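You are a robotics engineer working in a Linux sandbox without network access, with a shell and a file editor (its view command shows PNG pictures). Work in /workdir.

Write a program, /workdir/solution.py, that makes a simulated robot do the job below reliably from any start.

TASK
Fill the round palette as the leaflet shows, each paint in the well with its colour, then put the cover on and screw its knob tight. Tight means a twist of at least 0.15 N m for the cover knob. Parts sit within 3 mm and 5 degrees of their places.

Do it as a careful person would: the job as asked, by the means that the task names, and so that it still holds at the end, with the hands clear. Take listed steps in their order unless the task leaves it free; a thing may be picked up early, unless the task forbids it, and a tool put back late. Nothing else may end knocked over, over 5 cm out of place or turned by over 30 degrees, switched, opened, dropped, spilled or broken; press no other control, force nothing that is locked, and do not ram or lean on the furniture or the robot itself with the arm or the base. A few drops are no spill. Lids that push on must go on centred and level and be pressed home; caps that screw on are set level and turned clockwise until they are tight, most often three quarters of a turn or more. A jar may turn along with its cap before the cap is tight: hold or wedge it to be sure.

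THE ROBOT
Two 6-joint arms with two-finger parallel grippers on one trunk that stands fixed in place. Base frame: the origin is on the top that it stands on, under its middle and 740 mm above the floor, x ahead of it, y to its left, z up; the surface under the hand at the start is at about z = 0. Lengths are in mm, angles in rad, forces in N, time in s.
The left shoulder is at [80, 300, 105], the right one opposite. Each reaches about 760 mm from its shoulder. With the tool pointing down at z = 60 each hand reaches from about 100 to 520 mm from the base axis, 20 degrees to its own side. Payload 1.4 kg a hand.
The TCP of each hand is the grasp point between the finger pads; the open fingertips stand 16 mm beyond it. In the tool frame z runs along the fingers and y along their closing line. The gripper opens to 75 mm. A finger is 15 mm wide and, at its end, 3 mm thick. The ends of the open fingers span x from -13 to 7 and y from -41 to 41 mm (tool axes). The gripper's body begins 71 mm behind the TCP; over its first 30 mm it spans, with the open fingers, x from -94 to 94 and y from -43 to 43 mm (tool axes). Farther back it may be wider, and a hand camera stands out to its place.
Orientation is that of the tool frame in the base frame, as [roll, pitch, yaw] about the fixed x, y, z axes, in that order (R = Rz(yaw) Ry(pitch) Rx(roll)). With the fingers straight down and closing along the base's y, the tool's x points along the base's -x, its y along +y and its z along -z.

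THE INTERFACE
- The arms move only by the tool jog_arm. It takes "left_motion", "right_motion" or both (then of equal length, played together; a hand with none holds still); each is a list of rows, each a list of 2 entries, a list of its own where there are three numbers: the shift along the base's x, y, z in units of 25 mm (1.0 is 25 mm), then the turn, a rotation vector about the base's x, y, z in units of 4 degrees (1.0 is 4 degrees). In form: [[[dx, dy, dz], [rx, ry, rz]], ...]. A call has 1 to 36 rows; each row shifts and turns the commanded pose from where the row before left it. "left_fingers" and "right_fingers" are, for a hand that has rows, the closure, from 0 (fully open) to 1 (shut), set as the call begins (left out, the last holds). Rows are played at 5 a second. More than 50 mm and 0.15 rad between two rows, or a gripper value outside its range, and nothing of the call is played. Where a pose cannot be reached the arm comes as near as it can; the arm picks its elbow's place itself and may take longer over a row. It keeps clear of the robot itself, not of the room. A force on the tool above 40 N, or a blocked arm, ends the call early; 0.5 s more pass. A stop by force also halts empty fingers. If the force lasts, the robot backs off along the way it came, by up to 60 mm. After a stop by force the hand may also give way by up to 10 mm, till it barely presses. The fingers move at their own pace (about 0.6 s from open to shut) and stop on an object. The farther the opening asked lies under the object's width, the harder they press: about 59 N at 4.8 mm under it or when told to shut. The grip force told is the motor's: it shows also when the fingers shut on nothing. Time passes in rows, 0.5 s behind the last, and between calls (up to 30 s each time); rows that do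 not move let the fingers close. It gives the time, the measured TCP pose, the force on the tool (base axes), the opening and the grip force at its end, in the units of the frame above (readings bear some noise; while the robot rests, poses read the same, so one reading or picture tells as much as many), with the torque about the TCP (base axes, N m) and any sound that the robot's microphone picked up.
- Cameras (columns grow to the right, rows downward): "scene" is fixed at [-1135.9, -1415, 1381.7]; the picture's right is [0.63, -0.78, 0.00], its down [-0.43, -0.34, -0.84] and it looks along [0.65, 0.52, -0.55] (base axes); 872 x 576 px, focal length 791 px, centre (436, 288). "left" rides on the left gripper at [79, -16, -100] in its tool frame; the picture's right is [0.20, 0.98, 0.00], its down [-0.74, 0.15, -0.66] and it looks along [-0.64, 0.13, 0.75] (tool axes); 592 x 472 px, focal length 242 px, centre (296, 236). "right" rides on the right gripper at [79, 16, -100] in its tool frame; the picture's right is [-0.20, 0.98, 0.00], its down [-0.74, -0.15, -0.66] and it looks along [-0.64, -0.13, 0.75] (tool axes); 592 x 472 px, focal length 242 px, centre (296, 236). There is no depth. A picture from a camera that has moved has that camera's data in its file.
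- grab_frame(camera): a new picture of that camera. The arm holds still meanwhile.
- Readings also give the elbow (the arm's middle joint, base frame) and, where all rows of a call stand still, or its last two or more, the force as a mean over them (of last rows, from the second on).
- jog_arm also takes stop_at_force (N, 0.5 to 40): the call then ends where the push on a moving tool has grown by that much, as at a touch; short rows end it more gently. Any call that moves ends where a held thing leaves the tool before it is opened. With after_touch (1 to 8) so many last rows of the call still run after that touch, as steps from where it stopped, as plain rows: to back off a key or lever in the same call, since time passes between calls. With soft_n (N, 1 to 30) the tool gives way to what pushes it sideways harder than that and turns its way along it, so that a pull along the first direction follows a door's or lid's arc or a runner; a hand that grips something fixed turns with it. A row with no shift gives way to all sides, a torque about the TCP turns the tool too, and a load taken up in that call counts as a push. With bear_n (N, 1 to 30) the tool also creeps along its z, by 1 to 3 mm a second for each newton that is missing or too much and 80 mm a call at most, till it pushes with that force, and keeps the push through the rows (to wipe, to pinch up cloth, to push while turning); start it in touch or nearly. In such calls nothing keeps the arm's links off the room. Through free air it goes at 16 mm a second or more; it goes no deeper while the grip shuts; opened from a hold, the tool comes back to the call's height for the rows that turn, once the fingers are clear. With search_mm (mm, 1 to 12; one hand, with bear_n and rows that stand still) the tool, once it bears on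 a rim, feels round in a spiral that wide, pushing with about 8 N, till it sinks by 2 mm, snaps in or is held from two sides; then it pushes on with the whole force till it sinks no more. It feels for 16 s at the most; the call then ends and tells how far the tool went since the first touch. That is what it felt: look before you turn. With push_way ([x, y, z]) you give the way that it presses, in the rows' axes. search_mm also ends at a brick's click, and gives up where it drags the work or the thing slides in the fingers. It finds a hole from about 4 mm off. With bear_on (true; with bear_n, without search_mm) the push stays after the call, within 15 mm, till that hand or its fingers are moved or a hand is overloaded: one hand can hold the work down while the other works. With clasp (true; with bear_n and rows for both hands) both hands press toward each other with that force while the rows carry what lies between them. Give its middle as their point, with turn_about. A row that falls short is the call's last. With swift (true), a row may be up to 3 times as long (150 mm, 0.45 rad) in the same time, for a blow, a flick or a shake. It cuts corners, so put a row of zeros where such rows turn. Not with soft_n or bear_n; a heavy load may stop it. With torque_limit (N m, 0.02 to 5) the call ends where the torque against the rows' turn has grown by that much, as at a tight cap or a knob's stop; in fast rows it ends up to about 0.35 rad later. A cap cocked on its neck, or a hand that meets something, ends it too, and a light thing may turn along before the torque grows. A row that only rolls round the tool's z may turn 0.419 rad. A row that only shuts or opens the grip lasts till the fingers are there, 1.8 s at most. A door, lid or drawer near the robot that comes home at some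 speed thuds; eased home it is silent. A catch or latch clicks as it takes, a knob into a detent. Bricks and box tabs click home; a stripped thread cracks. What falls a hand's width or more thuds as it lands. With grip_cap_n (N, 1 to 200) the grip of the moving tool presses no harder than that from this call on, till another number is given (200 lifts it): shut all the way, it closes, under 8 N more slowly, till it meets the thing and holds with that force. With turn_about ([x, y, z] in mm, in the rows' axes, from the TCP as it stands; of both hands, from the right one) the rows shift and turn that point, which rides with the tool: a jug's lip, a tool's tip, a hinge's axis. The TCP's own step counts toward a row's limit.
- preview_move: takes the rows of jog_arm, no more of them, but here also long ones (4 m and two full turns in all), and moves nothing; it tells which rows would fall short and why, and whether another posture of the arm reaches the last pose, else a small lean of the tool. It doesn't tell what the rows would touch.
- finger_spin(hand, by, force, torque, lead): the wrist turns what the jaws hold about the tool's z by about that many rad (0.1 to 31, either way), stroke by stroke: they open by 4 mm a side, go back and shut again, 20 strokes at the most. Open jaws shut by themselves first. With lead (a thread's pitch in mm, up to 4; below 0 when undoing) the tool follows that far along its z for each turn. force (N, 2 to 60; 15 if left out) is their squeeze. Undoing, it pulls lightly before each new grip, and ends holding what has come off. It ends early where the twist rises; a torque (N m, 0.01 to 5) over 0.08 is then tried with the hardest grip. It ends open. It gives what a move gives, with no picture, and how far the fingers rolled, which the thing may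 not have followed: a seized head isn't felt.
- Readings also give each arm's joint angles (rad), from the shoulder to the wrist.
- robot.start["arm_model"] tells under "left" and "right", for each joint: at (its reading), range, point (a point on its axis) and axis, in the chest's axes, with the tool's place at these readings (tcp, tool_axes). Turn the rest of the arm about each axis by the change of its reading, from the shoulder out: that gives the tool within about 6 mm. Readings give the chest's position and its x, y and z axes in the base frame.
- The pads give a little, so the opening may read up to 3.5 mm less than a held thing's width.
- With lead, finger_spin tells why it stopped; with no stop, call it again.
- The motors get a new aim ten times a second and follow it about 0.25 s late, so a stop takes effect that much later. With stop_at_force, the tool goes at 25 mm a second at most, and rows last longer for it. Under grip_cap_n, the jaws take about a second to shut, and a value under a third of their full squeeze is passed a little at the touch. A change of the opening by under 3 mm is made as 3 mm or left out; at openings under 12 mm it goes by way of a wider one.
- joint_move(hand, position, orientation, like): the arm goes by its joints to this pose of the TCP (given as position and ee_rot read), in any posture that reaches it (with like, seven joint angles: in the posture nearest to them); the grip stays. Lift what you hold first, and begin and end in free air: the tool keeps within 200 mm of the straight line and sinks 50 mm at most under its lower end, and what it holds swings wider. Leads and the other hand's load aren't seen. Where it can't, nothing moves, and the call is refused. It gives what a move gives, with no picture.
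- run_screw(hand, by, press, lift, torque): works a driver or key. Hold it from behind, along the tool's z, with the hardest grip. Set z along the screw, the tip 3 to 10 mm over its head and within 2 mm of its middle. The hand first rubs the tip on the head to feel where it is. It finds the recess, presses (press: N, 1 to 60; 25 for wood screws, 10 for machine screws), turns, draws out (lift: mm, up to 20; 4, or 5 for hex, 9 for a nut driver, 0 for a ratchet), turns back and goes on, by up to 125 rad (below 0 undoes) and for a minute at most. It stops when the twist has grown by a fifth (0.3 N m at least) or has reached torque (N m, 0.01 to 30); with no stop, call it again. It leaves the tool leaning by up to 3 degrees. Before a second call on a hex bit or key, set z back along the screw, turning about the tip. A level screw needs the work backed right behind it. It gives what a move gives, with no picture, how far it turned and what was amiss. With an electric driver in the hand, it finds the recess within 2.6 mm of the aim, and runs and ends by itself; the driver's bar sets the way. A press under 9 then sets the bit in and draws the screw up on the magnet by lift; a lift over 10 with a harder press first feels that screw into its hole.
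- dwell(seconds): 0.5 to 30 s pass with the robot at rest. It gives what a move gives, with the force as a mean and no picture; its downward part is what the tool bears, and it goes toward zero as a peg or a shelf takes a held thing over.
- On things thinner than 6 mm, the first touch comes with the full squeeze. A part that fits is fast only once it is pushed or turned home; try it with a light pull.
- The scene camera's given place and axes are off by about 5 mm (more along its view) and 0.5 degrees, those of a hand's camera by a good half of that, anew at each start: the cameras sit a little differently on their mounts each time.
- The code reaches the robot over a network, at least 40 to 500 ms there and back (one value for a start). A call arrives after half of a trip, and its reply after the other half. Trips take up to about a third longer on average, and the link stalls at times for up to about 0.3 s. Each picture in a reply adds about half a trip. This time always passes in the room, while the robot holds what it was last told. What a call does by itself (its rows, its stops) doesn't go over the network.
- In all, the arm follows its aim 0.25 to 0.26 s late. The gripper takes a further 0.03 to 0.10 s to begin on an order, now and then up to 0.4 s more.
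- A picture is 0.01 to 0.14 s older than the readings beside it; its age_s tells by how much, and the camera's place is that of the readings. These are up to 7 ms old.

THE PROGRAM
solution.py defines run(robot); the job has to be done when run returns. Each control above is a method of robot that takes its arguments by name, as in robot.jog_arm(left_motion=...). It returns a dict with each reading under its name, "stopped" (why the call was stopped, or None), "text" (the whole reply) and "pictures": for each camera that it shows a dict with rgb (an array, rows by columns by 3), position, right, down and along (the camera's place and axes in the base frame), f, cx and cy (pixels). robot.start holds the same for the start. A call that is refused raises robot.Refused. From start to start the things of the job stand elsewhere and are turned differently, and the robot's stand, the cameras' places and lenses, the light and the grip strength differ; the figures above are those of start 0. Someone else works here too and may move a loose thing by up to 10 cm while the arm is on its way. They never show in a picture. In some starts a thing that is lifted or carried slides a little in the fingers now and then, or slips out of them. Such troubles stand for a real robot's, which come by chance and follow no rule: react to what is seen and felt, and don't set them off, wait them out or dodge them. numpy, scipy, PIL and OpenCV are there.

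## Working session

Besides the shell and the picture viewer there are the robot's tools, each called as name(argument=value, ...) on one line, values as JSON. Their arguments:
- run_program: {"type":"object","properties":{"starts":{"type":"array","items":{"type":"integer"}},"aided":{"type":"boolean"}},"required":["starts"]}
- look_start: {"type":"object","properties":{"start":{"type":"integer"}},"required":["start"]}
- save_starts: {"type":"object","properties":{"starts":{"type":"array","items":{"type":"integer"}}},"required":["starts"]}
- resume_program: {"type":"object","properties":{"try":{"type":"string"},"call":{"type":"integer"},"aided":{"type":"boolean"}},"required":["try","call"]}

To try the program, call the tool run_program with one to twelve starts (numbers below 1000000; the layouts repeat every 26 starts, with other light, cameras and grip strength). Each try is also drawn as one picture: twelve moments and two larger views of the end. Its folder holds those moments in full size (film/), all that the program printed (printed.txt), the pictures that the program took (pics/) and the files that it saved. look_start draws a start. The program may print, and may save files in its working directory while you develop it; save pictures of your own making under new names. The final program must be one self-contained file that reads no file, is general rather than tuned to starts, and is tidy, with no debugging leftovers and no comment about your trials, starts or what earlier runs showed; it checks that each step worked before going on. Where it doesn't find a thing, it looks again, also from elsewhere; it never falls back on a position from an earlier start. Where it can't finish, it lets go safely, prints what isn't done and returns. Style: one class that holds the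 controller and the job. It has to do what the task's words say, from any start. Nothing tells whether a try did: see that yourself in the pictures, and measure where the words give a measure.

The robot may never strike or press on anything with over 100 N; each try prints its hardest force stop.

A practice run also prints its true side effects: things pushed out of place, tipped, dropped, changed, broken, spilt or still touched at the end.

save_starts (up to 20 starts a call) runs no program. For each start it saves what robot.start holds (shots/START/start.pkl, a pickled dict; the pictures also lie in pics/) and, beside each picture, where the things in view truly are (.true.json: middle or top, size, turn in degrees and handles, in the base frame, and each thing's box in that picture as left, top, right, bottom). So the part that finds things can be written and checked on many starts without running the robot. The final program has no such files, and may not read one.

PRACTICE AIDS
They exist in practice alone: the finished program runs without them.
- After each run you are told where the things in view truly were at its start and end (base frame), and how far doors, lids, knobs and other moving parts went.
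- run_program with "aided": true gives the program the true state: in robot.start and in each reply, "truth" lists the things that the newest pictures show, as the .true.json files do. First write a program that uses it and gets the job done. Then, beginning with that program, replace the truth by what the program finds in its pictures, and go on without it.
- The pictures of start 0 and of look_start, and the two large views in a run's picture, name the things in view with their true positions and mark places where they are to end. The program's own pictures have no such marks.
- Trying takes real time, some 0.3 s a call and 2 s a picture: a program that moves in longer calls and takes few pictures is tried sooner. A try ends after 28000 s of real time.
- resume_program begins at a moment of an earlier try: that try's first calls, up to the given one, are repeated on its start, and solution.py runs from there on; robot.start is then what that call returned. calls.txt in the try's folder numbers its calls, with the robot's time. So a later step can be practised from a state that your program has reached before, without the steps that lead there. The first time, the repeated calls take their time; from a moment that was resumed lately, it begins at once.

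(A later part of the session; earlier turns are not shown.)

```bash
cd /workdir && cat src/b_model.py src/d_move.py
```

```text
class PaletteJob:
    """The controller of both arms, and the job that they do."""

    def __init__(self, robot):
        self.robot = robot
        self.readings = robot.start
        self.arms = {hand: self.new_arm(hand) for hand in HANDS}
        self.state = np.zeros(2 * ARM_STATES + 3 * len(THINGS))
        self.covariance = np.eye(len(self.state))
        self.known = {}         # name: its last seen pose in the base frame
        self.seated = []        # the parts that are in their seats
        self.bare = np.zeros(TABLE.shape[:2], np.float32)   # over TABLE: above 0 wood, below 0 hidden
        self.leaflet = None     # the middle of its front edge
        self.tried = []         # the tool poses at which gripping or setting down came to nothing
        self.lost = set()       # the parts that have left the fingers and may lie on something
        self.working = None     # the hand that the other one has made way for
        for hand in HANDS:
            self.arms[hand].aim = self.arms[hand].looked_from = self.read_joints(hand)
            self.init_calibration(hand)

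    def due(self):
        """The part whose turn it is."""
        return next((name for name in PARTS if name not in self.seated), None)

    def take_as_seated(self, name):
        self.seated.append(name)
        self.known.pop(name, None)
        self.lost.discard(name)

    def take_as_lost(self, name):
        self.known.pop(name, None)
        self.lost.add(name)

    # ------------------------------------------------------------ kinematics and calibration

    def new_arm(self, hand):
        picture = self.readings["pictures"][hand]
        camera = frame(picture["position"])
        camera[:3, :3] = Rotation.from_matrix(
            np.stack([picture[axis] for axis in ("right", "down", "along")], 1)).as_matrix()
        foot = self.readings["arm_model"][hand]["point"][0]
        first = ARM_STATES * HANDS.index(hand)
        return SimpleNamespace(
            base=np.array([foot[0], foot[1], 0]) + self.readings["chest position"],
            mount=inverse(self.read_tool(hand)) @ camera, states=slice(first, first + ARM_STATES),
            aim=None, looked_from=None, held=None, grip=None, greys=[], levels=[])

    def read_tool(self, hand):
        turn = Rotation.from_euler("xyz", self.readings[hand + "_ee_rot"]).as_rotvec()
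        return frame(self.readings[hand + "_position"], turn)

    def read_joints(self, hand):
        q = self.readings[hand + "_joint angles"]
        side = 1 if hand == "right" else -1
        joints = np.array([side * q[0], q[1], q[3] - np.pi / 2, q[4] - np.pi / 2,
                           side * (np.pi / 2 - q[5]), -side * q[6]])
        from_pose = self.solve(hand, self.read_tool(hand))
        if from_pose is None or np.abs(from_pose - joints).max() > 0.01:
            return joints
        return (joints + from_pose) / 2

    def chain(self, hand, joints):
        """The nominal tool pose at these joint angles, and a point and the axis of each joint."""
        offsets = [self.arms[hand].base, (SHOULDER, 0, 0), (0, 0, UPPER_ARM), FOREARM,
                   (0, 0, -WRIST), (0, 0, 0)]
        pose, points, axes = np.eye(4), [], []
        for offset, index, angle in zip(offsets, (2, 1, 1, 1, 0, 2), joints):
            pose = pose @ frame(offset, np.eye(3)[index] * angle)
            points.append(pose[:3, 3])
            axes.append(pose[:3, index])
        return pose @ TOOL_DOWN @ frame(TCP_FROM_WRIST), np.array(points), np.array(axes)

    def posture_of(self, hand, tool):
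        """The swing, radius and height of the wrist, and its pitch, sway and roll."""
        wrist = carry(tool, -TCP_FROM_WRIST) - self.arms[hand].base
        swing = np.arctan2(wrist[1], wrist[0])
        turn = upright(0, 0, 0, -swing) @ tool @ TOOL_DOWN
        return np.array([swing, length(wrist[:2]), wrist[2], np.arctan2(turn[0, 2], turn[2, 2]),
                         -np.arcsin(turn[1, 2]), np.arctan2(turn[1, 0], turn[1, 1])])

    def tool_of(self, hand, posture):
        swing, radius, height, pitch, sway, roll = posture
        return (upright(*self.arms[hand].base, swing) @ frame((radius, 0, height), (0, pitch, 0))
                @ frame(turn=(sway, 0, 0)) @ upright(0, 0, 0, roll) @ TOOL_DOWN @ frame(TCP_FROM_WRIST))

    def solve(self, hand, tool):
        """The nominal joint angles for a tool pose, or None if it is too far away."""
        swing, radius, height, pitch, sway, roll = self.posture_of(hand, tool)
        x, z = radius - SHOULDER + WRIST * np.sin(pitch), height + WRIST * np.cos(pitch)
        span, forearm = np.hypot(x, z), length(FOREARM)
        if not 60 < span < UPPER_ARM + forearm - 1:
            return None
        shoulder = np.arctan2(x, z) - np.arccos(
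            (UPPER_ARM ** 2 + span ** 2 - forearm ** 2) / (2 * UPPER_ARM * span))
        elbow = np.arccos((span ** 2 - UPPER_ARM ** 2 - forearm ** 2) / (2 * UPPER_ARM * forearm))
        elbow -= np.arctan2(FOREARM[0], FOREARM[2])
        return np.array([swing, shoulder, elbow, pitch - shoulder - elbow, sway, roll])

    def loads(self, hand, joints):
        """Roughly, the torque of the arm's own weight on each joint, in N m."""
        tool, points, axes = self.chain(hand, joints)
        centres = np.array([points[1:3].mean(0), points[2:4].mean(0), points[4] + 50 * tool[:3, 2]])
        weights = np.array([0.012, 0.010, 0.013])
        beyond = np.arange(6)[:, None] <= [1, 2, 5]
        torques = np.cross(centres - points[:, None], [0, 0, -1.0]) * (weights * beyond)[..., None]
        return (torques.sum(1) * axes).sum(1)

    def joint_errors(self, hand, joints):
        """How far the true joint angles lie from those read: offsets, and sag under load."""
        values = self.state[self.arms[hand].states]
        return values[:6] + np.r_[0, values[6:10], 0] * self.loads(hand, joints)

    def tool_pose(self, hand):
        """Where the tool truly is, as far as the calibration tells."""
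        joints = self.read_joints(hand)
        return self.chain(hand, joints + self.joint_errors(hand, joints))[0]

    def joints_for(self, hand, tool, margin=0.0):
        """The joint readings at which the tool truly has this pose; None if it is out of reach."""
        joints = self.solve(hand, tool)
        if joints is None:
            return None
        joints = joints - self.joint_errors(hand, joints)
        inside = (joints > JOINT_LIMITS[0] + margin) & (joints < JOINT_LIMITS[1] - margin)
        return joints if inside.all() else None

    def mount_of(self, hand):
        arm = self.arms[hand]
        return nudged(arm.mount, self.state[arm.states][10:])

    def sensitivity(self, hand, joints, point):
        """How a thing seen at point turns and shifts with each of the arm's calibration values."""
        tool, points, axes = self.chain(hand, joints)
        camera = (tool @ self.arms[hand].mount)[:3, 3]
        by_joint = np.hstack([axes, np.cross(axes, point - points)])
        by_sag = (by_joint * self.loads(hand, joints)[:, None])[1:5]
        own = tool[:3, :3].T
        return np.vstack([by_joint, by_sag, np.hstack([own, np.cross(own, point - camera)]),
                          np.hstack([0 * own, own])]).T

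    def init_calibration(self, hand):
        """The joints may read some degrees wrong, but so that the TCP is only some mm off."""
        states = self.arms[hand].states
        self.state[states][6:10] = [0.0008, 0.002, 0.009, 0.009]
        spread = np.r_[np.array([1, 1.5, 2, 3.5, 2, 3.5]) * DEG, 0.0008, 0.002, 0.004, 0.006,
                       [0.2 * DEG] * 3, [3.0] * 3]
        self.covariance[states, states] = np.diag(spread ** 2)
        joints = self.read_joints(hand)
        rows = np.zeros((3, len(self.state)))
        rows[:, states.start:states.start + 6] = self.sensitivity(
            hand, joints, self.read_tool(hand)[:3, 3])[3:, :6]
        self.learn(rows, np.zeros(3), np.eye(3) * 4.0 ** 2)

    def drift(self, hand, way):
        """The errors of the joints wander as the arm moves; way is in rad."""
        offsets = self.arms[hand].states.start + np.arange(6)
        self.covariance[offsets, offsets] += JOINT_DRIFT ** 2 * way

    def learn(self, rows, residual, noise):
        """One Kalman update."""
        spread = rows @ self.covariance @ rows.T + noise
        gain = np.linalg.solve(spread, rows @ self.covariance).T
        self.state += gain @ residual
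        self.covariance -= gain @ spread @ gain.T
        self.covariance = (self.covariance + self.covariance.T) / 2

    @staticmethod
    def states_of(name):
        first = 2 * ARM_STATES + 3 * THINGS.index(name)
        return slice(first, first + 3)

    def reset_place(self, name, pose):
        """Take a thing to lie roughly at pose, wherever it was before."""
        states = self.states_of(name)
        self.state[states] = [yaw_of(pose), pose[0, 3], pose[1, 3]]
        self.covariance[states, :] = self.covariance[:, states] = 0
        self.covariance[states, states] = np.diag([0.5, 30.0, 30.0]) ** 2

    def absorb(self, view, name, fit):
        """Learn from the sight of a thing.  Gives its pose, or None if it isn't flat on the table."""
        states, arm = self.states_of(name), self.arms[view.hand]
        by_arm = self.sensitivity(view.hand, view.joints, fit.pose[:3, 3])
        rows = np.zeros((6, len(self.state)))
        rows[:, arm.states] = -by_arm
        rows[2:5, states] = np.eye(3)
        play = by_arm[:, :6] * JOINT_PLAY
        noise = fit.covariance + play @ play.T
        self.covariance[states, states] += np.diag([0.001, 0.1, 0.1]) ** 2
        for doubt in range(name not in self.known, 3 if name == "palette" else 2):
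            if doubt:
                self.reset_place(name, fit.pose)
            if doubt == 2:
                self.drift(view.hand, 10)
            yaw, x, y = self.state[states]
            if kind_of(name) not in ("pan", "palette"):
                yaw = yaw_of(fit.pose)
            residual = difference(fit.pose, upright(x, y, 0, yaw))
            pull = np.linalg.solve(rows @ self.covariance @ rows.T + noise, residual)
            if residual @ pull < 30:
                self.learn(rows, residual, noise)
                before = view.pose
                self.pose_view(view)
                return view.pose @ inverse(before) @ nudged(fit.pose, -fit.covariance @ pull)
        return fit.pose if abs(fit.pose[2, 3]) < 5 and lean_of(fit.pose) < 4 * DEG else None

    # ------------------------------------------------------------ moving

    def play(self, hand, path, opening=None, **options):
        """Run an arm through these joint readings, one a row."""
        arm = self.arms[hand]
        if opening is not None:
            options[hand + "_fingers"] = float(1 - opening / OPEN_WIDTH)
        for first in range(0, len(path), 36):
            knots = path[first:first + 36]
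            self.readings = self.robot.jog_arm(**{hand + "_motion": self.rows(hand, knots)}, **options)
            arm.aim = knots[-1]
            if self.readings["stopped"] or "out of reach" in self.readings["text"]:
                arm.aim = self.read_joints(hand)
                if self.readings["stopped"]:
                    raise Failure(self.readings["stopped"])
                raise OutOfReach(f"the {hand} arm fell short")

    def steps(self, hand, knots):
        """The tool's turns and shifts from the present aim through these joint readings."""
        poses = [self.chain(hand, joints)[0] for joints in (self.arms[hand].aim, *knots)]
        return np.array([difference(end, start) for start, end in zip(poses, poses[1:])])

    def rows(self, hand, knots):
        return [[(step[3:] / 25).tolist(), (step[:3] / (4 * DEG)).tolist()] for step in self.steps(hand, knots)]

    def paced(self, hand, knots, pace):
        """Rows from the present aim through these joint readings, at most pace apart."""
        steps, knots = self.steps(hand, knots), np.array([self.arms[hand].aim, *knots])
        rows = np.r_[0, np.cumsum(np.maximum(length(steps[:, 3:]) / pace, length(steps[:, :3]) / 0.13))]
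        ticks = np.linspace(0, rows[-1], int(rows[-1]) + 2)[1:]
        return list(np.stack([np.interp(ticks, rows, column) for column in knots.T], 1))

    def refused(self, hand, knots):
        """At which of these joint readings the controller would keep the arm short."""
        reply = self.robot.preview_move(**{hand + "_motion": self.rows(hand, knots)})
        rows = reply.get(f"{hand} hand would fall short", "").split("(")[0]
        return [int(number) - 1 for number in re.findall(r"\d+", rows)]

    def body_gap(self, hand, joints, width):
        """Roughly, how far an arm with its fingers width apart stays from the robot's body."""
        side = 1 if hand == "right" else -1
        tool, points, _ = self.chain(hand, joints)
        finger = FINGER_BALLS + [0, width / 2, 0, 0]
        balls = np.vstack([finger, finger * [1, -1, 1, 1], HAND_BALLS * [1, side, 1, 1]])
        centres = np.vstack([carry(tool, balls[:, :3]), np.linspace(points[2], points[3], 5)[2:], points[4]])
        body = np.vstack([BODY * [1, side, 1, 1, side, 1, 1], [*points[1], *points[2], 41],
                          [*points[1], *points[1] + [0, 0, 1], 46]])
        offsets, axes = centres[:, None] - body[:, :3], body[:, 3:6] - body[:, :3]
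        along = ((offsets * axes).sum(-1) / length(axes) ** 2).clip(0, 1)
        gaps = (length(offsets - along[..., None] * axes) - body[:, 6]).min(1)
        return (gaps - np.r_[balls[:, 3], 25, 36, 36, 36]).min()

    def leaflet_gap(self, points):
        """How far points stay from the leaflet and from the wall behind it."""
        if self.leaflet is None:
            return np.full(points.shape[:-1], np.inf)
        x, y, z = np.moveaxis(points - self.leaflet, -1, 0)
        face = np.maximum(z * np.sin(LEAFLET_LEAN) - x * np.cos(LEAFLET_LEAN), np.abs(y) - LEAFLET_WIDTH / 2)
        return np.minimum(face, LEAFLET_DEPTH - x)

    def clearance(self, hand, tool, width):
        """How far the hand stays from the robot's body and the leaflet, if it can reach this pose."""
        joints = self.joints_for(hand, tool)
        if joints is None:
            return -np.inf
        return min(self.body_gap(hand, joints, width), self.leaflet_gap(carry(tool, OPEN_GRIPPER)).min())

    def within_reach(self, hand, tool, gap=-np.inf, width=OPEN_WIDTH):
        """The joint readings for a pose in free air, drawn in or leant out as far as it takes.

        The hand is also moved aside until it has this clearance."""
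        posture = self.posture_of(hand, tool)
        steps = np.vstack([np.zeros(6), np.pad(spokes(4) * [0.008, 2, 0], ((0, 0), (0, 3)))])
        for _ in range(150):
            if self.joints_for(hand, self.tool_of(hand, posture)) is not None:
                break
            posture[5] *= 0.998
            posture -= [0, 2, 0, 0, 0, 0] if posture[1] > 300 else [0, 1, 0, 0.008, 0, 0]
        for _ in range(40):
            if self.clearance(hand, self.tool_of(hand, posture), width) >= gap:
                break
            posture = max(posture + steps, key=lambda near: self.clearance(hand, self.tool_of(hand, near), width))
        return self.aim_at(hand, self.tool_of(hand, posture))

    def aim_at(self, hand, tool):
        joints = self.joints_for(hand, tool)
        if joints is None:
            raise OutOfReach(f"the {hand} arm can't reach where it has to")
        return joints

    @staticmethod
    def shaken(path, widths):
        """The path with a quick to and fro of so many friction bands, which frees the joints."""
        signs = (-1) ** np.arange(len(widths))
        return list(path + np.outer(signs * widths, FRICTION_BAND * [1, 1, -1, 1, 1, 1]))

    def settle(self, hand, tool, rows=14):
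        """Go straight to a pose nearby and come to rest there, shaking less if there is no room."""
        arm, joints = self.arms[hand], self.aim_at(hand, tool)
        for width in (2.6, 1.2, 0.4):
            shake = self.shaken(joints, np.linspace(width, 0.4, rows))
            with contextlib.suppress(OutOfReach):
                self.play(hand, self.paced(hand, [joints], 15) + shake + [joints])
                arm.aim = joints + 0.6 * (self.read_joints(hand) - joints)
                break
        if length((self.tool_pose(hand) - tool)[:3, 3]) > 8:
            raise Failure("something is in the hand's way")

    def lift(self, hand, height):
        """Raise the tool straight up, but for drawing away from the robot's body and the leaflet."""
        tool, width = self.tool_pose(hand), self.readings[hand + "_grip_width"]
        gap = max(self.clearance(hand, tool, width), -5)
        knots = [self.within_reach(hand, raised(tool, z), min(gap + z / 4, 15), width)
                 for z in np.linspace(0, height, 8)[1:]]
        with contextlib.suppress(OutOfReach):
            self.play(hand, self.paced(hand, knots, 12))
        if (self.tool_pose(hand) - tool)[2, 3] < min(0.7 * height, height - 12):
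            raise OutOfReach(f"the {hand} hand can't rise")

    def set_fingers(self, hand, opening):
        self.play(hand, [self.arms[hand].aim] * 3, opening)

    def route(self, hand, goal, width):
        """Joint readings that lead to a pose in free air, over and round all that stands about."""
        arm = self.arms[hand]
        start, end = self.posture_of(hand, self.tool_pose(hand)), self.posture_of(hand, goal)
        postures = np.linspace(start, end, 41)
        swung = np.abs(postures[:, :1] - [start[0], end[0]])
        inward = postures[:, 0] * (1 if hand == "right" else -1)
        widest = np.interp(inward, np.array([60, 82]) * DEG, [330, 175])
        postures[:, 1] = np.minimum(postures[:, 1], ([start[1], end[1]] - 600 * swung).max(1).clip(widest))
        tools = np.array([self.tool_of(hand, posture) for posture in postures])
        underside = OPEN_GRIPPER
        if arm.held:
            underside = np.vstack([underside, carry(arm.grip, grid(RADIUS[kind_of(arm.held)] * 0.8, 8))])
        points = np.array([carry(tool, underside) for tool in tools])
        floor = np.full(points.shape[:2], POST_Z + 14)
        if arm.held and "palette" in self.known:
            floor[length(points[..., :2] - self.known["palette"][:2, 3]) > 35] = 48
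        way = np.r_[0, np.cumsum(length(np.diff(tools[:, :2, 3], axis=0)) + abs(end[5] - start[5]))]
        heights = tools[:, 2, 3] + (floor - points[..., 2]).max(1)
        heights = (heights - np.abs(way - way[:, None])).max(1)
        heights = np.minimum(heights, np.minimum(tools[0, 2, 3] + 3 * way, tools[-1, 2, 3] + 3 * (way[-1] - way)))
        gaps = np.minimum(max(self.clearance(hand, tools[0], width), -5) + way / 3, 10 + (way[-1] - way) / 3)
        return [self.within_reach(hand, raised(tool, max(height - tool[2, 3], 0)), min(gap, 20), width)
                for tool, height, gap in zip(tools, heights, gaps)]

    def travel(self, hand, goal, opening=None):
        """Go to a pose in free air, or nearly; from where the arm got to if it fell short."""
        pace = 25 if self.arms[hand].held else 35
        for _ in range(2):
            route = self.route(hand, goal, opening or self.readings[hand + "_grip_width"])
            with contextlib.suppress(OutOfReach):
                return self.play(hand, self.paced(hand, route, pace), opening)
            if length(self.steps(hand, route[-1:])[0] * [150, 150, 150, 1, 1, 1]) < 30:
                return None
        raise OutOfReach(f"the {hand} arm fell short")

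    def lookout(self, hand, swing, radius, height, lean, roll):
        """A pose high above the table.  Angles are in degrees, towards the other arm or outwards."""
        side = DEG if hand == "right" else -DEG
        return self.tool_of(hand, [side * swing, radius, height, -lean * DEG, 0, side * roll])

    def take_turn(self, hand):
        """Get the other arm out of this one's way."""
        if self.working != hand:
            other = HANDS[1 - HANDS.index(hand)]
            self.travel(other, self.lookout(other, *REST))
            self.working = hand
```

```bash
cd /workdir && cat src/c_see.py
```

```text
    # ------------------------------------------------------------ seeing

    def look(self, hand):
        """A new picture of a hand's camera, ready for fitting."""
        return self.new_view(hand, self.robot.grab_frame(camera=hand)["pictures"][hand])

    def new_view(self, hand, picture):
        rgb = np.asarray(picture["rgb"], np.float32)
        view = SimpleNamespace(
            hand=hand, joints=self.read_joints(hand), focal=picture["f"], channels={},
            centre=np.array([picture["cx"], picture["cy"]]), width=self.readings[hand + "_grip_width"])
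        self.pose_view(view)
        view.clear = self.unhidden(view, np.ones(rgb.shape[:2], np.uint8),
                                   [carry(view.tool, hull) for hull in gripper_hulls(view.width)])
        arm = self.arms[hand]
        self.drift(hand, length(view.joints - arm.looked_from))
        arm.looked_from = view.joints
        body = [(x, y, z) for x, z in ((-14, -105), (-14, -115), (-6, -80)) for y in range(-15, 16)]
        pixels = np.minimum(project(view, carry(view.tool, body)), np.array(rgb.shape[1::-1]) - 6)
        arm.greys.append(sample(cv2.blur(rgb, (9, 9)), pixels).mean(0))
        arm.levels.append(np.median(rgb[view.clear > 0, 1]))
        grey = np.sum(arm.greys, 0)
        view.rgb = rgb * (grey[1] / grey * 100 / np.median(arm.levels)).astype(np.float32)
        view.hsv = cv2.cvtColor(cv2.GaussianBlur(view.rgb, (0, 0), 1.0), cv2.COLOR_RGB2HSV)
        return view

    def pose_view(self, view):
        view.tool = self.chain(view.hand, view.joints + self.joint_errors(view.hand, view.joints))[0]
        view.pose = view.tool @ self.mount_of(view.hand)

    @staticmethod
    def unhidden(view, clear, hulls):
        """A copy of the mask clear without what lies behind these hulls, or at the border."""
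        clear = clear.copy()
        for hull in hulls:
            if ((hull - view.pose[:3, 3]) @ view.pose[:3, 2]).min() > 5:
                corners = cv2.convexHull(np.round(project(view, hull)).astype(np.int32))
                cv2.fillConvexPoly(clear, corners, 0)
                cv2.polylines(clear, [corners], True, 0, 5)
        cv2.rectangle(clear, (0, 0), (clear.shape[1] - 1, clear.shape[0] - 1), 0, 7)
        return clear

    @staticmethod
    def channel(view, name):
        """The grey picture in which a thing's outline shows best, and its blurred gradient."""
        key = name if name in (*PANS, "paints") else "dark" if name in ("knob", "fingers") else "white"
        if key not in view.channels:
            if key in PANS:
                tint = np.array(PAINTS[key][3], np.float32)
                image = view.rgb @ unit(tint.mean() - tint).astype(np.float32)
            elif key == "paints":
                image = -100 * np.ptp(view.rgb, axis=2) / (view.rgb.max(2) + 20)
            else:
                image = 2 * view.rgb.mean(2) if key == "dark" else view.rgb[..., 1:].mean(2)
            soft = cv2.GaussianBlur(image, (0, 0), 1.1)
            gradient = np.stack(np.gradient(soft)[::-1], -1)
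            view.channels[key] = cv2.GaussianBlur(image, (0, 0), 0.6), gradient
        return view.channels[key]

    def edge_pixels(self, view, name, edges, shifts=np.zeros(3)):
        """Pixels of placed edges, their normals towards the bright side, and which of them show."""
        places = edges[:, 0] + shifts
        pixels = project(view, places)
        along = unit(project(view, places + 0.2 * edges[:, 1]) - pixels)
        normals = np.stack([-along[..., 1], along[..., 0]], -1)
        bright = project(view, places + 0.2 * edges[:, 2]) - pixels
        bright += 1e-6 * sample(self.channel(view, name)[1], pixels)
        normals *= np.sign((bright * normals).sum(-1, keepdims=True))
        return pixels, normals, ((view.pose[:3, 3] - places) * edges[:, 3]).sum(-1) >= 0

    def match(self, view, name, outline, pose, shifts, clear):
        """For each shift of pose, how well the outline lies on edges of the picture (0 to 1)."""
        edges = placed(pose, outline[::1 + len(outline) // 70])
        pixels, normals, shows = self.edge_pixels(view, name, edges, shifts[:, None])
        shows &= sample(clear, pixels) > 0
        gradient = sample(self.channel(view, name)[1], pixels)
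        strength = (gradient * normals).sum(-1) / (length(gradient) + 2.0)
        return (strength * shows).sum(1) / (shows.sum(1) + 0.15 * len(edges))

    def best_match(self, view, name, outline, poses, shifts, clear):
        scores = np.array([self.match(view, name, outline, pose, shifts, clear) for pose in poses])
        which, shift = np.unravel_index(scores.argmax(), scores.shape)
        return frame(shifts[shift]) @ poses[which]

    @staticmethod
    def find_edges(image, pixels, normals, reach, least):
        """How far along each normal the steepest rise lies, and whether it is at least so steep."""
        steps = np.arange(-reach - 1, reach + 1.01, 0.25)
        spots = pixels[:, None] + normals[:, None] * steps[:, None] - 0.5
        along = (normals[:, ::-1] * [-1, 1])[:, None]
        profile = sum(cv2.remap(image, (spots + side * along).astype(np.float32), None, cv2.INTER_CUBIC,
                                borderMode=cv2.BORDER_REPLICATE) for side in (-1, 0, 1)) / 3
        rise = profile[:, 4:] - profile[:, :-4]
        peak = rise[:, 1:-1].argmax(1) + 1
        before, top, after = (rise[np.arange(len(peak)), peak + i] for i in (-1, 0, 1))
        offsets = steps[peak + 2] + 0.125 * np.clip(
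            (before - after) / np.minimum(before - 2 * top + after, -1e-6), -2, 2)
        return offsets, (top > least) & (np.abs(offsets) < reach)

    def fit(self, view, name, outline, pose, prior, clear, reaches=(4, 3, 2, 1.5, 1.5)):
        """Fit an outline to the picture, starting from pose.  prior is a pose and its covariance."""
        image, stiffness = self.channel(view, name)[0], np.linalg.inv(prior[1])
        for reach in reaches:
            edges = placed(pose, outline)
            pixels, normals, shows = self.edge_pixels(view, name, edges)
            used = shows & (sample(clear, pixels) > 0)
            if used.sum() < 12:
                return None
            places, pixels, normals = edges[used, 0], pixels[used], normals[used]
            offsets, sharp = self.find_edges(image, pixels, normals, reach,
                                             0.8 + 0.02 * sample(view.hsv[..., 2], pixels))
            by_shift = np.stack([((project(view, places + 0.05 * axis) - pixels) * normals).sum(1)
                                 for axis in np.eye(3)], 1) / 0.05
            rows = np.hstack([np.cross(places - pose[:3, 3], by_shift), by_shift])
            step, errors = np.zeros(6), offsets
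            for scale in np.array([0.7, 0.4, 0.25, 0.25]) * reach:
                weights = sharp / (1 + (errors / scale) ** 2) ** 2 / 0.4 ** 2
                information = rows.T @ (rows * weights[:, None]) + stiffness
                step = np.linalg.solve(information, rows.T @ (weights * offsets)
                                       + stiffness @ difference(prior[0], pose))
                errors = offsets - rows @ step
            pose = nudged(pose, step)
        quality = (sharp & (np.abs(errors) < 0.47 * reach)).mean()
        if name == "palette":
            tilt = scale = 0.001
        else:
            tilt, scale = 0.006, max(0.006, 0.2 / length(pixels.std(0)), 0.1 * (0.85 - quality))
        ray = np.r_[0, 0, 0, pose[:3, 3] - view.pose[:3, 3]] * scale
        bias = np.outer(ray, ray) + np.diag([tilt, tilt, 0.001, 0.1, 0.1, 0.1]) ** 2
        return SimpleNamespace(pose=pose, covariance=2 * np.linalg.inv(information) + bias,
                               count=used.sum(), shown=used.sum() / shows.sum(), quality=quality)

    def table_prior(self, view, pose):
        """What is known beforehand of a thing that stands level near pose."""
        states = self.arms[view.hand].states
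        by_arm = self.sensitivity(view.hand, view.joints, pose[:3, 3])
        doubt = by_arm @ self.covariance[states, states] @ by_arm.T
        return pose, 2 * doubt + np.diag([0.025, 0.025, 0.3, 10, 10, 2.5]) ** 2

    def see_fingers(self, view):
        """Learn from the sight of the wide open fingers how the camera sits on the hand."""
        outline, everywhere = OUTLINES["fingers"], np.ones_like(view.clear)
        shifts = np.concatenate([grid(8, 1) + [0, 0, depth] for depth in (-4, 0, 4)]) @ view.pose[:3, :3].T
        guess = self.best_match(view, "fingers", outline, [view.tool], shifts, everywhere)
        prior = view.tool, np.diag([0.002] * 3 + [4] * 3) ** 2
        fit = self.fit(view, "fingers", outline, guess, prior, everywhere, (3, 2, 1.5))
        if fit and fit.quality > 0.8:
            states = self.arms[view.hand].states
            rows = np.zeros((3, len(self.state)))
            rows[:, states.start + 10:states.stop] = -self.sensitivity(
                view.hand, view.joints, view.tool[:3, 3])[3:, 10:]
            self.learn(rows, (fit.pose - view.tool)[:3, 3], fit.covariance[3:, 3:] + np.eye(3) * 0.3 ** 2)

    def palette_mask(self, view, palette, names):
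        """Where the palette is hidden neither by the named parts nor by the hand and its load."""
        arm = self.arms[view.hand]
        hulls = [carry(palette, HULLS["palette"])]
        hulls += [carry(palette @ seat_of(name), HULLS[kind_of(name)]) for name in names]
        if arm.held:
            hulls.append(carry(view.tool @ arm.grip, HULLS[kind_of(arm.held)]))
        return self.unhidden(view, view.clear, hulls)

    def palette_guess(self, view):
        """The palette's pose from its dabs of colour, or None."""
        dabs, pixels, spots = [], [], []
        for colour, bearing in PANS.items():
            _, _, stats, centres = cv2.connectedComponentsWithStats(
                paint_mask(view.hsv, colour).astype(np.uint8) & view.clear)
            for size, pixel in zip(stats[1:, 4], centres[1:] + 0.5):
                spot, right, below = cast(view, pixel + [[0, 0], [1, 0], [0, 1]], RIM_Z)
                area = size * length(np.cross(right - spot, below - spot))
                if size < 8 or area < 30 or area > (2500 if colour in self.seated else 550):
                    continue
                radius, z = (DAB_RADII[1], RIM_Z) if area < 130 else (DAB_RADII[0], FLOOR_Z)
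                if area >= 130 and colour in self.seated:
                    z += HEIGHT["pan"]
                dabs.append([radius * np.cos(bearing * DEG), radius * np.sin(bearing * DEG), z])
                pixels.append(pixel)
                spots.append(cast(view, pixel, z))
        dabs, pixels, spots = np.array(dabs), np.array(pixels), np.array(spots)
        pose, agreed = None, np.zeros(len(dabs), bool)
        for i, j in itertools.combinations(range(len(dabs)), 2):
            model, seen = (dabs[i] - dabs[j])[:2], (spots[i] - spots[j])[:2]
            if length(model) > 50 and abs(length(seen) / length(model) - 1) < 0.12:
                turn = upright(0, 0, 0, np.arctan2(seen[1], seen[0]) - np.arctan2(model[1], model[0]))
                guess = frame((spots[i] - carry(turn, dabs[i])) * [1, 1, 0]) @ turn
                near = length(carry(guess, dabs) - spots) < 9
                if near.sum() > max(agreed.sum(), 3):
                    pose, agreed = guess, near
        if pose is None:
            return None
        start, doubt = self.table_prior(view, pose)
        for scale in (8, 4, 2, 1.5, 1.5):
            now = project(view, carry(pose, dabs[agreed]))
            rows = np.stack([(project(view, carry(nudged(pose, 1e-3 * axis), dabs[agreed])) - now).ravel()
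                             for axis in np.eye(6)], 1) / 1e-3
            errors = pixels[agreed] - now
            weights = np.repeat(1 / (1 + (length(errors) / scale) ** 2), 2)
            stiffness = np.linalg.inv(doubt)
            pose = nudged(pose, np.linalg.solve(
                rows.T @ (rows * weights[:, None]) + stiffness,
                rows.T @ (weights * errors.ravel()) + stiffness @ difference(start, pose)))
        return pose

    def fit_bare_palette(self, view, guess):
        """Fit the palette by its own edges alone."""
        outline, clear = OUTLINES["palette"], self.palette_mask(view, guess, self.seated)
        start = self.best_match(view, "palette", outline, [guess], grid(4.5, 1.5), clear)
        prior = self.table_prior(view, upright(*start[:2, 3], 0, yaw_of(start)))
        fit = self.fit(view, "palette", outline, start, prior, clear)
        return fit if fit and fit.count > 60 and fit.quality > 0.55 else None

    def fit_full_palette(self, view, guess):
        """Fit the palette by the pans in it, which have some play, and then by what shows of its edges."""
        paints = [placed(seat_of(name), OUTLINES["pan"][::3]) for name in self.seated if name in PANS]
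        if len(paints) < 4:
            return None
        outline = np.concatenate(paints)
        clear = self.palette_mask(view, guess, [name for name in self.seated if name in ("cover", "knob")])
        start = self.best_match(view, "paints", outline, [guess], grid(7.5, 1.5), clear)
        prior = self.table_prior(view, upright(*start[:2, 3], 0, yaw_of(start)))
        rough = self.fit(view, "paints", outline, start, prior, clear, (12, 9, 6, 4, 3))
        if not rough or rough.count < 60 or rough.quality < 0.7:
            return None
        prior = rough.pose, rough.covariance + np.diag([0.003, 0.003, 0.005, 0.5, 0.5, 0.5]) ** 2
        clear = self.palette_mask(view, rough.pose, self.seated)
        fit = self.fit(view, "palette", OUTLINES["palette"], rough.pose, prior, clear, (3, 2, 1.5, 1.5))
        return fit if fit and fit.quality > 0.55 else None

    def see_palette(self, view):
        """The palette's pose in this view, or None."""
        guesses = [guess for guess in (self.palette_guess(view), self.known.get("palette")) if guess is not None]
        fit = next(filter(None, (self.fit_full_palette(view, guess) for guess in guesses)), None)
        fit = fit or max(filter(None, (self.fit_bare_palette(view, guess) for guess in guesses)),
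                         key=lambda found: found.quality, default=None)
        if not fit:
            return None
        pose = self.absorb(view, "palette", fit)
        if pose is not None:
            yaw, x, y = self.state[self.states_of("palette")]
            self.known["palette"] = upright(x, y, 0, yaw)
        self.last_fit = fit
        return pose

    def guesses(self, view, name, z=0.0):
        """Upright poses at the level z at which the picture may show a part, the likeliest first."""
        kind, top = kind_of(name), z + HEIGHT[kind_of(name)]
        outline, found = OUTLINES[kind], []
        if kind == "pan":
            _, _, stats, centres = cv2.connectedComponentsWithStats(
                paint_mask(view.hsv, name).astype(np.uint8) & view.clear)
            for size, pixel in zip(stats[1:, 4], centres[1:] + 0.5):
                spot, right, below = cast(view, pixel + [[0, 0], [1, 0], [0, 1]], top)
                area = size * length(np.cross(right - spot, below - spot))
                if size > 100 and 600 < area < 3200 and length(spot - view.pose[:3, 3]) < 430:
                    poses = [upright(*spot[:2], z, yaw) for yaw in np.arange(0, 360, 6) * DEG]
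                    found.append(self.best_match(view, name, outline, poses,
                                                 grid(6 if area > 1400 else 12, 2), view.clear))
            return found
        shifts = grid(330, 1) + view.tool[:3, 3] * [1, 1, 0]
        pixels = project(view, shifts + [0, 0, top])
        hsv, shown = sample(view.hsv, pixels), sample(view.clear, pixels) > 0
        wood = wood_mask(hsv) & shown
        around = cv2.blur(np.float32(wood).reshape(661, 661), (61, 61)).ravel()
        dark = hsv[:, 2] < {"pot": 150, "cover": 85, "knob": 60}[kind]
        shifts = shifts[dark & shown & ~wood & (self.gaps(name, shifts) < 15 if z else around > 0.25)] + [0, 0, z]
        middle = outline[length(outline[:, 0]) < 50]
        scores = self.match(view, name, middle[::3], np.eye(4), shifts, view.clear)
        while len(found) < 8 and len(scores) and scores.max() > 0.2:
            best = shifts[scores.argmax()]
            found.append(frame(best))
            scores[length(shifts - best) < 12] = 0
        return found

    def looks_like(self, view, name, pose):
        """Whether the colours at this pose are those of the named part."""
        kind = kind_of(name)

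        def colours(points, image=view.hsv):
            pixels = project(view, carry(pose, points + [0, 0, HEIGHT[kind]]))
            return sample(image, pixels[sample(view.clear, pixels) > 0])

        inside = colours(np.concatenate([radius * spokes(16) for radius in (6.5, 8, 9.5)]))
        if len(inside) < 10:
            return False
        _, saturation, value = np.median(inside, 0)
        if kind == "pan":
            return paint_mask(colours(grid(14, 2)), name).mean() > 0.4
        if kind == "knob":
            return value < 75 and saturation < 0.3
        if kind == "cover":
            return value > 50 and saturation < 0.2 and colours(spokes(8) * 2)[:, 2].sum() < 8 * 0.7 * value
        return self.paint_in_pot(view, pose) == name

    @staticmethod
    def paint_in_pot(view, pose):
        """The paint in a pot at this pose, told by its shade against the white rim beside it; or None."""
        out = spokes(32)
        pixels = np.float32([project(view, carry(pose, radius * out + [0, 0, HEIGHT["pot"]]))
                             for radius in (9.5, 12.75, 16)])
        shown = sample(view.clear, pixels).all(0)
        far = (out @ carry(inverse(pose), view.pose[:3, 3]) < 0)[shown]
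        paint, rim, outside = cv2.remap(view.rgb, pixels - 0.5, None, cv2.INTER_LINEAR)[:, shown] + 1
        if shown.sum() < 8 or (rim[far, 2] > 1.15 * outside[far, 2]).sum() < 0.5 * far.sum():
            return None
        shade, redness = np.median(paint[:, 1] / rim[:, 1]), np.median(1 - paint[:, 2] / paint[:, 0])
        if shade > 0.8:
            return None
        return "brown" if redness > 0.2 else "black" if shade < 0.42 else "grey"

    def on_wood(self, view, name, pose):
        """Whether there is bare table round a part, as there is not round its print on the leaflet."""
        reach = 41 if name in PANS else 16
        pixels = project(view, carry(pose, np.concatenate([(reach + gap) * spokes(32) for gap in (8, 22)])))
        hsv = sample(view.hsv, pixels[sample(view.clear, pixels) > 0])
        return wood_mask(hsv).sum() > 0.35 * len(hsv) + 2

    def see_part(self, view, name, search=True, trusted=False):
        """The pose of a part that stands on the table, or None.

        Without search, it is only looked for near its known place; if trusted, it is taken to be
        the same part there even though its colours are lost in the hand's shade."""
        outline = OUTLINES[kind_of(name)]

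        def starts():
            if name in self.known and self.known[name][2, 3] == 0:
                yield self.best_match(view, name, outline, [self.known[name]], grid(14, 1), view.clear)
            if search:
                yield from self.guesses(view, name)

        for guess in starts():
            fit = self.fit(view, name, outline, guess, self.table_prior(view, guess), view.clear)
            if not fit or fit.shown < 0.55:
                continue
            off = length((fit.pose - self.known[name])[:2, 3]) if name in self.known else np.inf
            sight = (view.pose - fit.pose)[:3, 3]
            if fit.quality < (0.5 if name == "knob" and length(sight) < 200 and off < 30 else 0.7):
                continue
            if not (trusted and off < 8 or self.looks_like(view, name, fit.pose)):
                continue
            plain = fit.quality > (0.88 if name in POTS else 0.78) and self.on_wood(view, name, fit.pose)
            steep = unit(sight)[2] > 0.47 or length(sight) < 170
            pose = self.absorb(view, name, fit) if steep and (off < 30 or plain) else None
            if pose is not None:
                self.known[name] = upright(*pose[:2, 3], 0, yaw_of(pose))
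                self.last_fit = fit
                return pose
        return self.see_stray(view, name, trusted) if name in self.lost else None

    def see_stray(self, view, name, trusted):
        """The pose of a part that has fallen onto something and lies there, perhaps askew; or None."""
        outline, top, camera = OUTLINES[kind_of(name)], HEIGHT[kind_of(name)], view.pose[:3, 3]
        leans = np.vstack([np.zeros(3), *(spokes(8) * angle * DEG for angle in (12, 24))])
        highest = 50 if name == "knob" else 60

        def starts():
            if name in self.known:
                yield self.best_match(view, name, outline, [self.known[name]], grid(10, 1), view.clear), 0.06, 2
            for guess in self.guesses(view, name, RIM_Z):
                middle = carry(guess, [0, 0, top])
                ray = (middle - camera) / (middle - camera)[2]
                poses = [frame(middle + rise * ray, lean) @ upright(0, 0, -top, yaw_of(guess))
                         for rise in range(-16, 25, 8) for lean in leans]
                yield self.best_match(view, name, outline, poses, grid(4.5, 1.5), view.clear), 0.15, 6

        for guess, turn, rise in starts():
            prior = guess, np.diag([turn, turn, 0.3, 10, 10, rise]) ** 2
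            fit = self.fit(view, name, outline, guess, prior, view.clear, (6, 4, 3, 2, 1.5, 1.5))
            if not fit or fit.shown < 0.55 or fit.quality < 0.75 or not 1 < fit.pose[2, 3] < highest:
                continue
            same = trusted and name in self.known and length((fit.pose - self.known[name])[:3, 3]) < 8
            if self.gaps(name, fit.pose[:3, 3] * [1, 1, 0]) < RADIUS[kind_of(name)] and (
                    same or self.looks_like(view, name, fit.pose) and not self.hides_ring(view, fit.pose, top)):
                self.last_fit = fit
                self.known[name] = fit.pose
                return fit.pose
        return None

    def hides_ring(self, view, pose, top):
        """Whether what seems a part's top is rather one of the palette's rings, or a pot in it."""
        if "palette" not in self.known:
            return False
        rings = [carry(self.known["palette"] @ seat_of(pot), [0, 0, HEIGHT["pot"] if pot in self.seated else 9])
                 for pot in POTS]
        return length(project(view, np.array(rings)) - project(view, carry(pose, [0, 0, top]))).min() < 6

    def see_leaflet(self, view):
        """Add to the map of the bare table, and place the leaflet in the gap that it leaves there."""
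        pixels = project(view, TABLE)
        weights = sample(view.clear, pixels) * unit(view.pose[:3, 3] - TABLE)[..., 2] ** 4
        self.bare += weights * np.where(wood_mask(sample(view.hsv, pixels)), 3, -1)
        x, y = np.abs(np.mgrid[-10:11, -50:51] * 5.0 - [[[22.5]], [[0]]])
        inside = (x < 25) & (y < LEAFLET_WIDTH / 2)
        pattern = np.where(inside, -1.0, x < 50) * np.where(y > LEAFLET_WIDTH / 2 - 40, 3, 1)
        scores = cv2.filter2D(np.tanh(self.bare * 50), -1, pattern, borderType=cv2.BORDER_CONSTANT)
        scores[TABLE[..., 0] < 300] = 0
        self.leaflet = TABLE.reshape(-1, 3)[scores.argmax()] - [8, 0, 0] if scores.max() > 600 else None

    def see_all(self, view, sought=()):
        """Bring the known places up to date, and search the whole picture for the things sought.

        Gives the poses of the loose parts as this view shows them."""
        palette, due = self.see_palette(view), self.due()
        if palette is not None and due in self.lost and self.is_seated(view, due, palette):
            self.take_as_seated(due)
        loads = [arm.held for arm in self.arms.values()]
        seen = {name: self.see_part(view, name, name in sought or name in PANS)
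                for name in PARTS if name not in self.seated and name not in loads}
        self.see_leaflet(view)
        return seen

    def see_load(self, view):
        """Find how the held part lies in the fingers.  Tells whether it was seen there."""
        arm = self.arms[view.hand]
        name, outline, expected = arm.held, HELD_OUTLINES[kind_of(arm.held)], view.tool @ arm.grip
        axes, clear = np.kron(np.eye(2), view.tool[:3, :3]), view.clear
        if name in POTS and expected[2, 3] < POST_Z - 30 and "palette" in self.known:
            post = cylinder(5, expected[2, 3] + HEIGHT["pot"], POST_Z)
            clear = self.unhidden(view, clear, [carry(self.known["palette"], post)])

        def fitted(guess, spread):
            prior = expected, axes @ np.diag(spread) ** 2 @ axes.T
            return self.fit(view, name, outline, guess, prior, clear, (2.5, 2, 1.5, 1.5))

        fit = fitted(expected, [0.005, 0.004, 0.03, 1.5, 0.7, 0.1])
        quality = fit.quality if fit and length((fit.pose - expected)[:3, 3]) < 1.8 else 0
        if quality < 0.55:
            turns = itertools.product((-10, -5, 0, 5, 10) if name in PANS else (0,), range(-30, 31, 5))
            poses = [nudged(expected, axes @ [sway * DEG, tilt * DEG, 0, 0, 0, 0]) for sway, tilt in turns]
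            shifts = grid(12, 1)[:, [0, 2, 1]] @ view.tool[:3, :3].T
            slid = fitted(self.best_match(view, name, outline, poses, shifts, clear),
                          [0.05, 0.1, 0.03, 4, 0.7, 3])
            if slid and slid.quality > max(quality + 0.2, 0.6):
                fit = slid
                self.slid = True
        self.last_fit = fit
        if not fit or fit.quality < 0.4:
            return False
        arm.grip = inverse(view.tool) @ fit.pose
        return True

    def is_seated(self, view, name, palette):
        """Whether a part sits in its seat, level and right down; the knob, whether it is on the post."""
        if length((view.pose - palette)[:3, 3]) > 330:
            return False
        if name == "knob":
            return self.see_knob(view, palette, POST_Z - 8) is not None
        seat = palette @ seat_of(name)
        prior = seat, np.diag([0.03, 0.03, 0.03, 1.5, 1.5, 1.5]) ** 2
        clear = self.palette_mask(view, palette, []) if name in POTS else view.clear
        fit = self.fit(view, name, OUTLINES[kind_of(name)], seat, prior, clear)
        self.last_fit = fit
        if not fit or fit.quality < (0.5 if name == "cover" else 0.7):
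            return False
        error, ray = difference(fit.pose, seat), unit(view.pose[:3, 3] - seat[:3, 3])
        self.last_error = error
        return length(np.cross(error[3:], ray)) < 2.2 and -7 < error[3:] @ ray < 4 and length(error[:2]) < 3 * DEG

    def see_knob(self, view, palette, z):
        """How high the knob's foot is on the post, looking near z; None if it isn't there."""
        outline, shifts = OUTLINES["knob"], np.outer(np.arange(-6, 6, 0.5), [0, 0, 1])
        guess = self.best_match(view, "knob", outline, [raised(palette, z)], shifts, view.clear)
        prior = guess, np.diag([0.003, 0.003, 0.01, 0.2, 0.2, 3]) ** 2
        fit = self.fit(view, "knob", outline, guess, prior, view.clear)
        self.last_fit = fit
        return (inverse(palette) @ fit.pose)[2, 3] if fit and fit.quality > 0.45 else None
```

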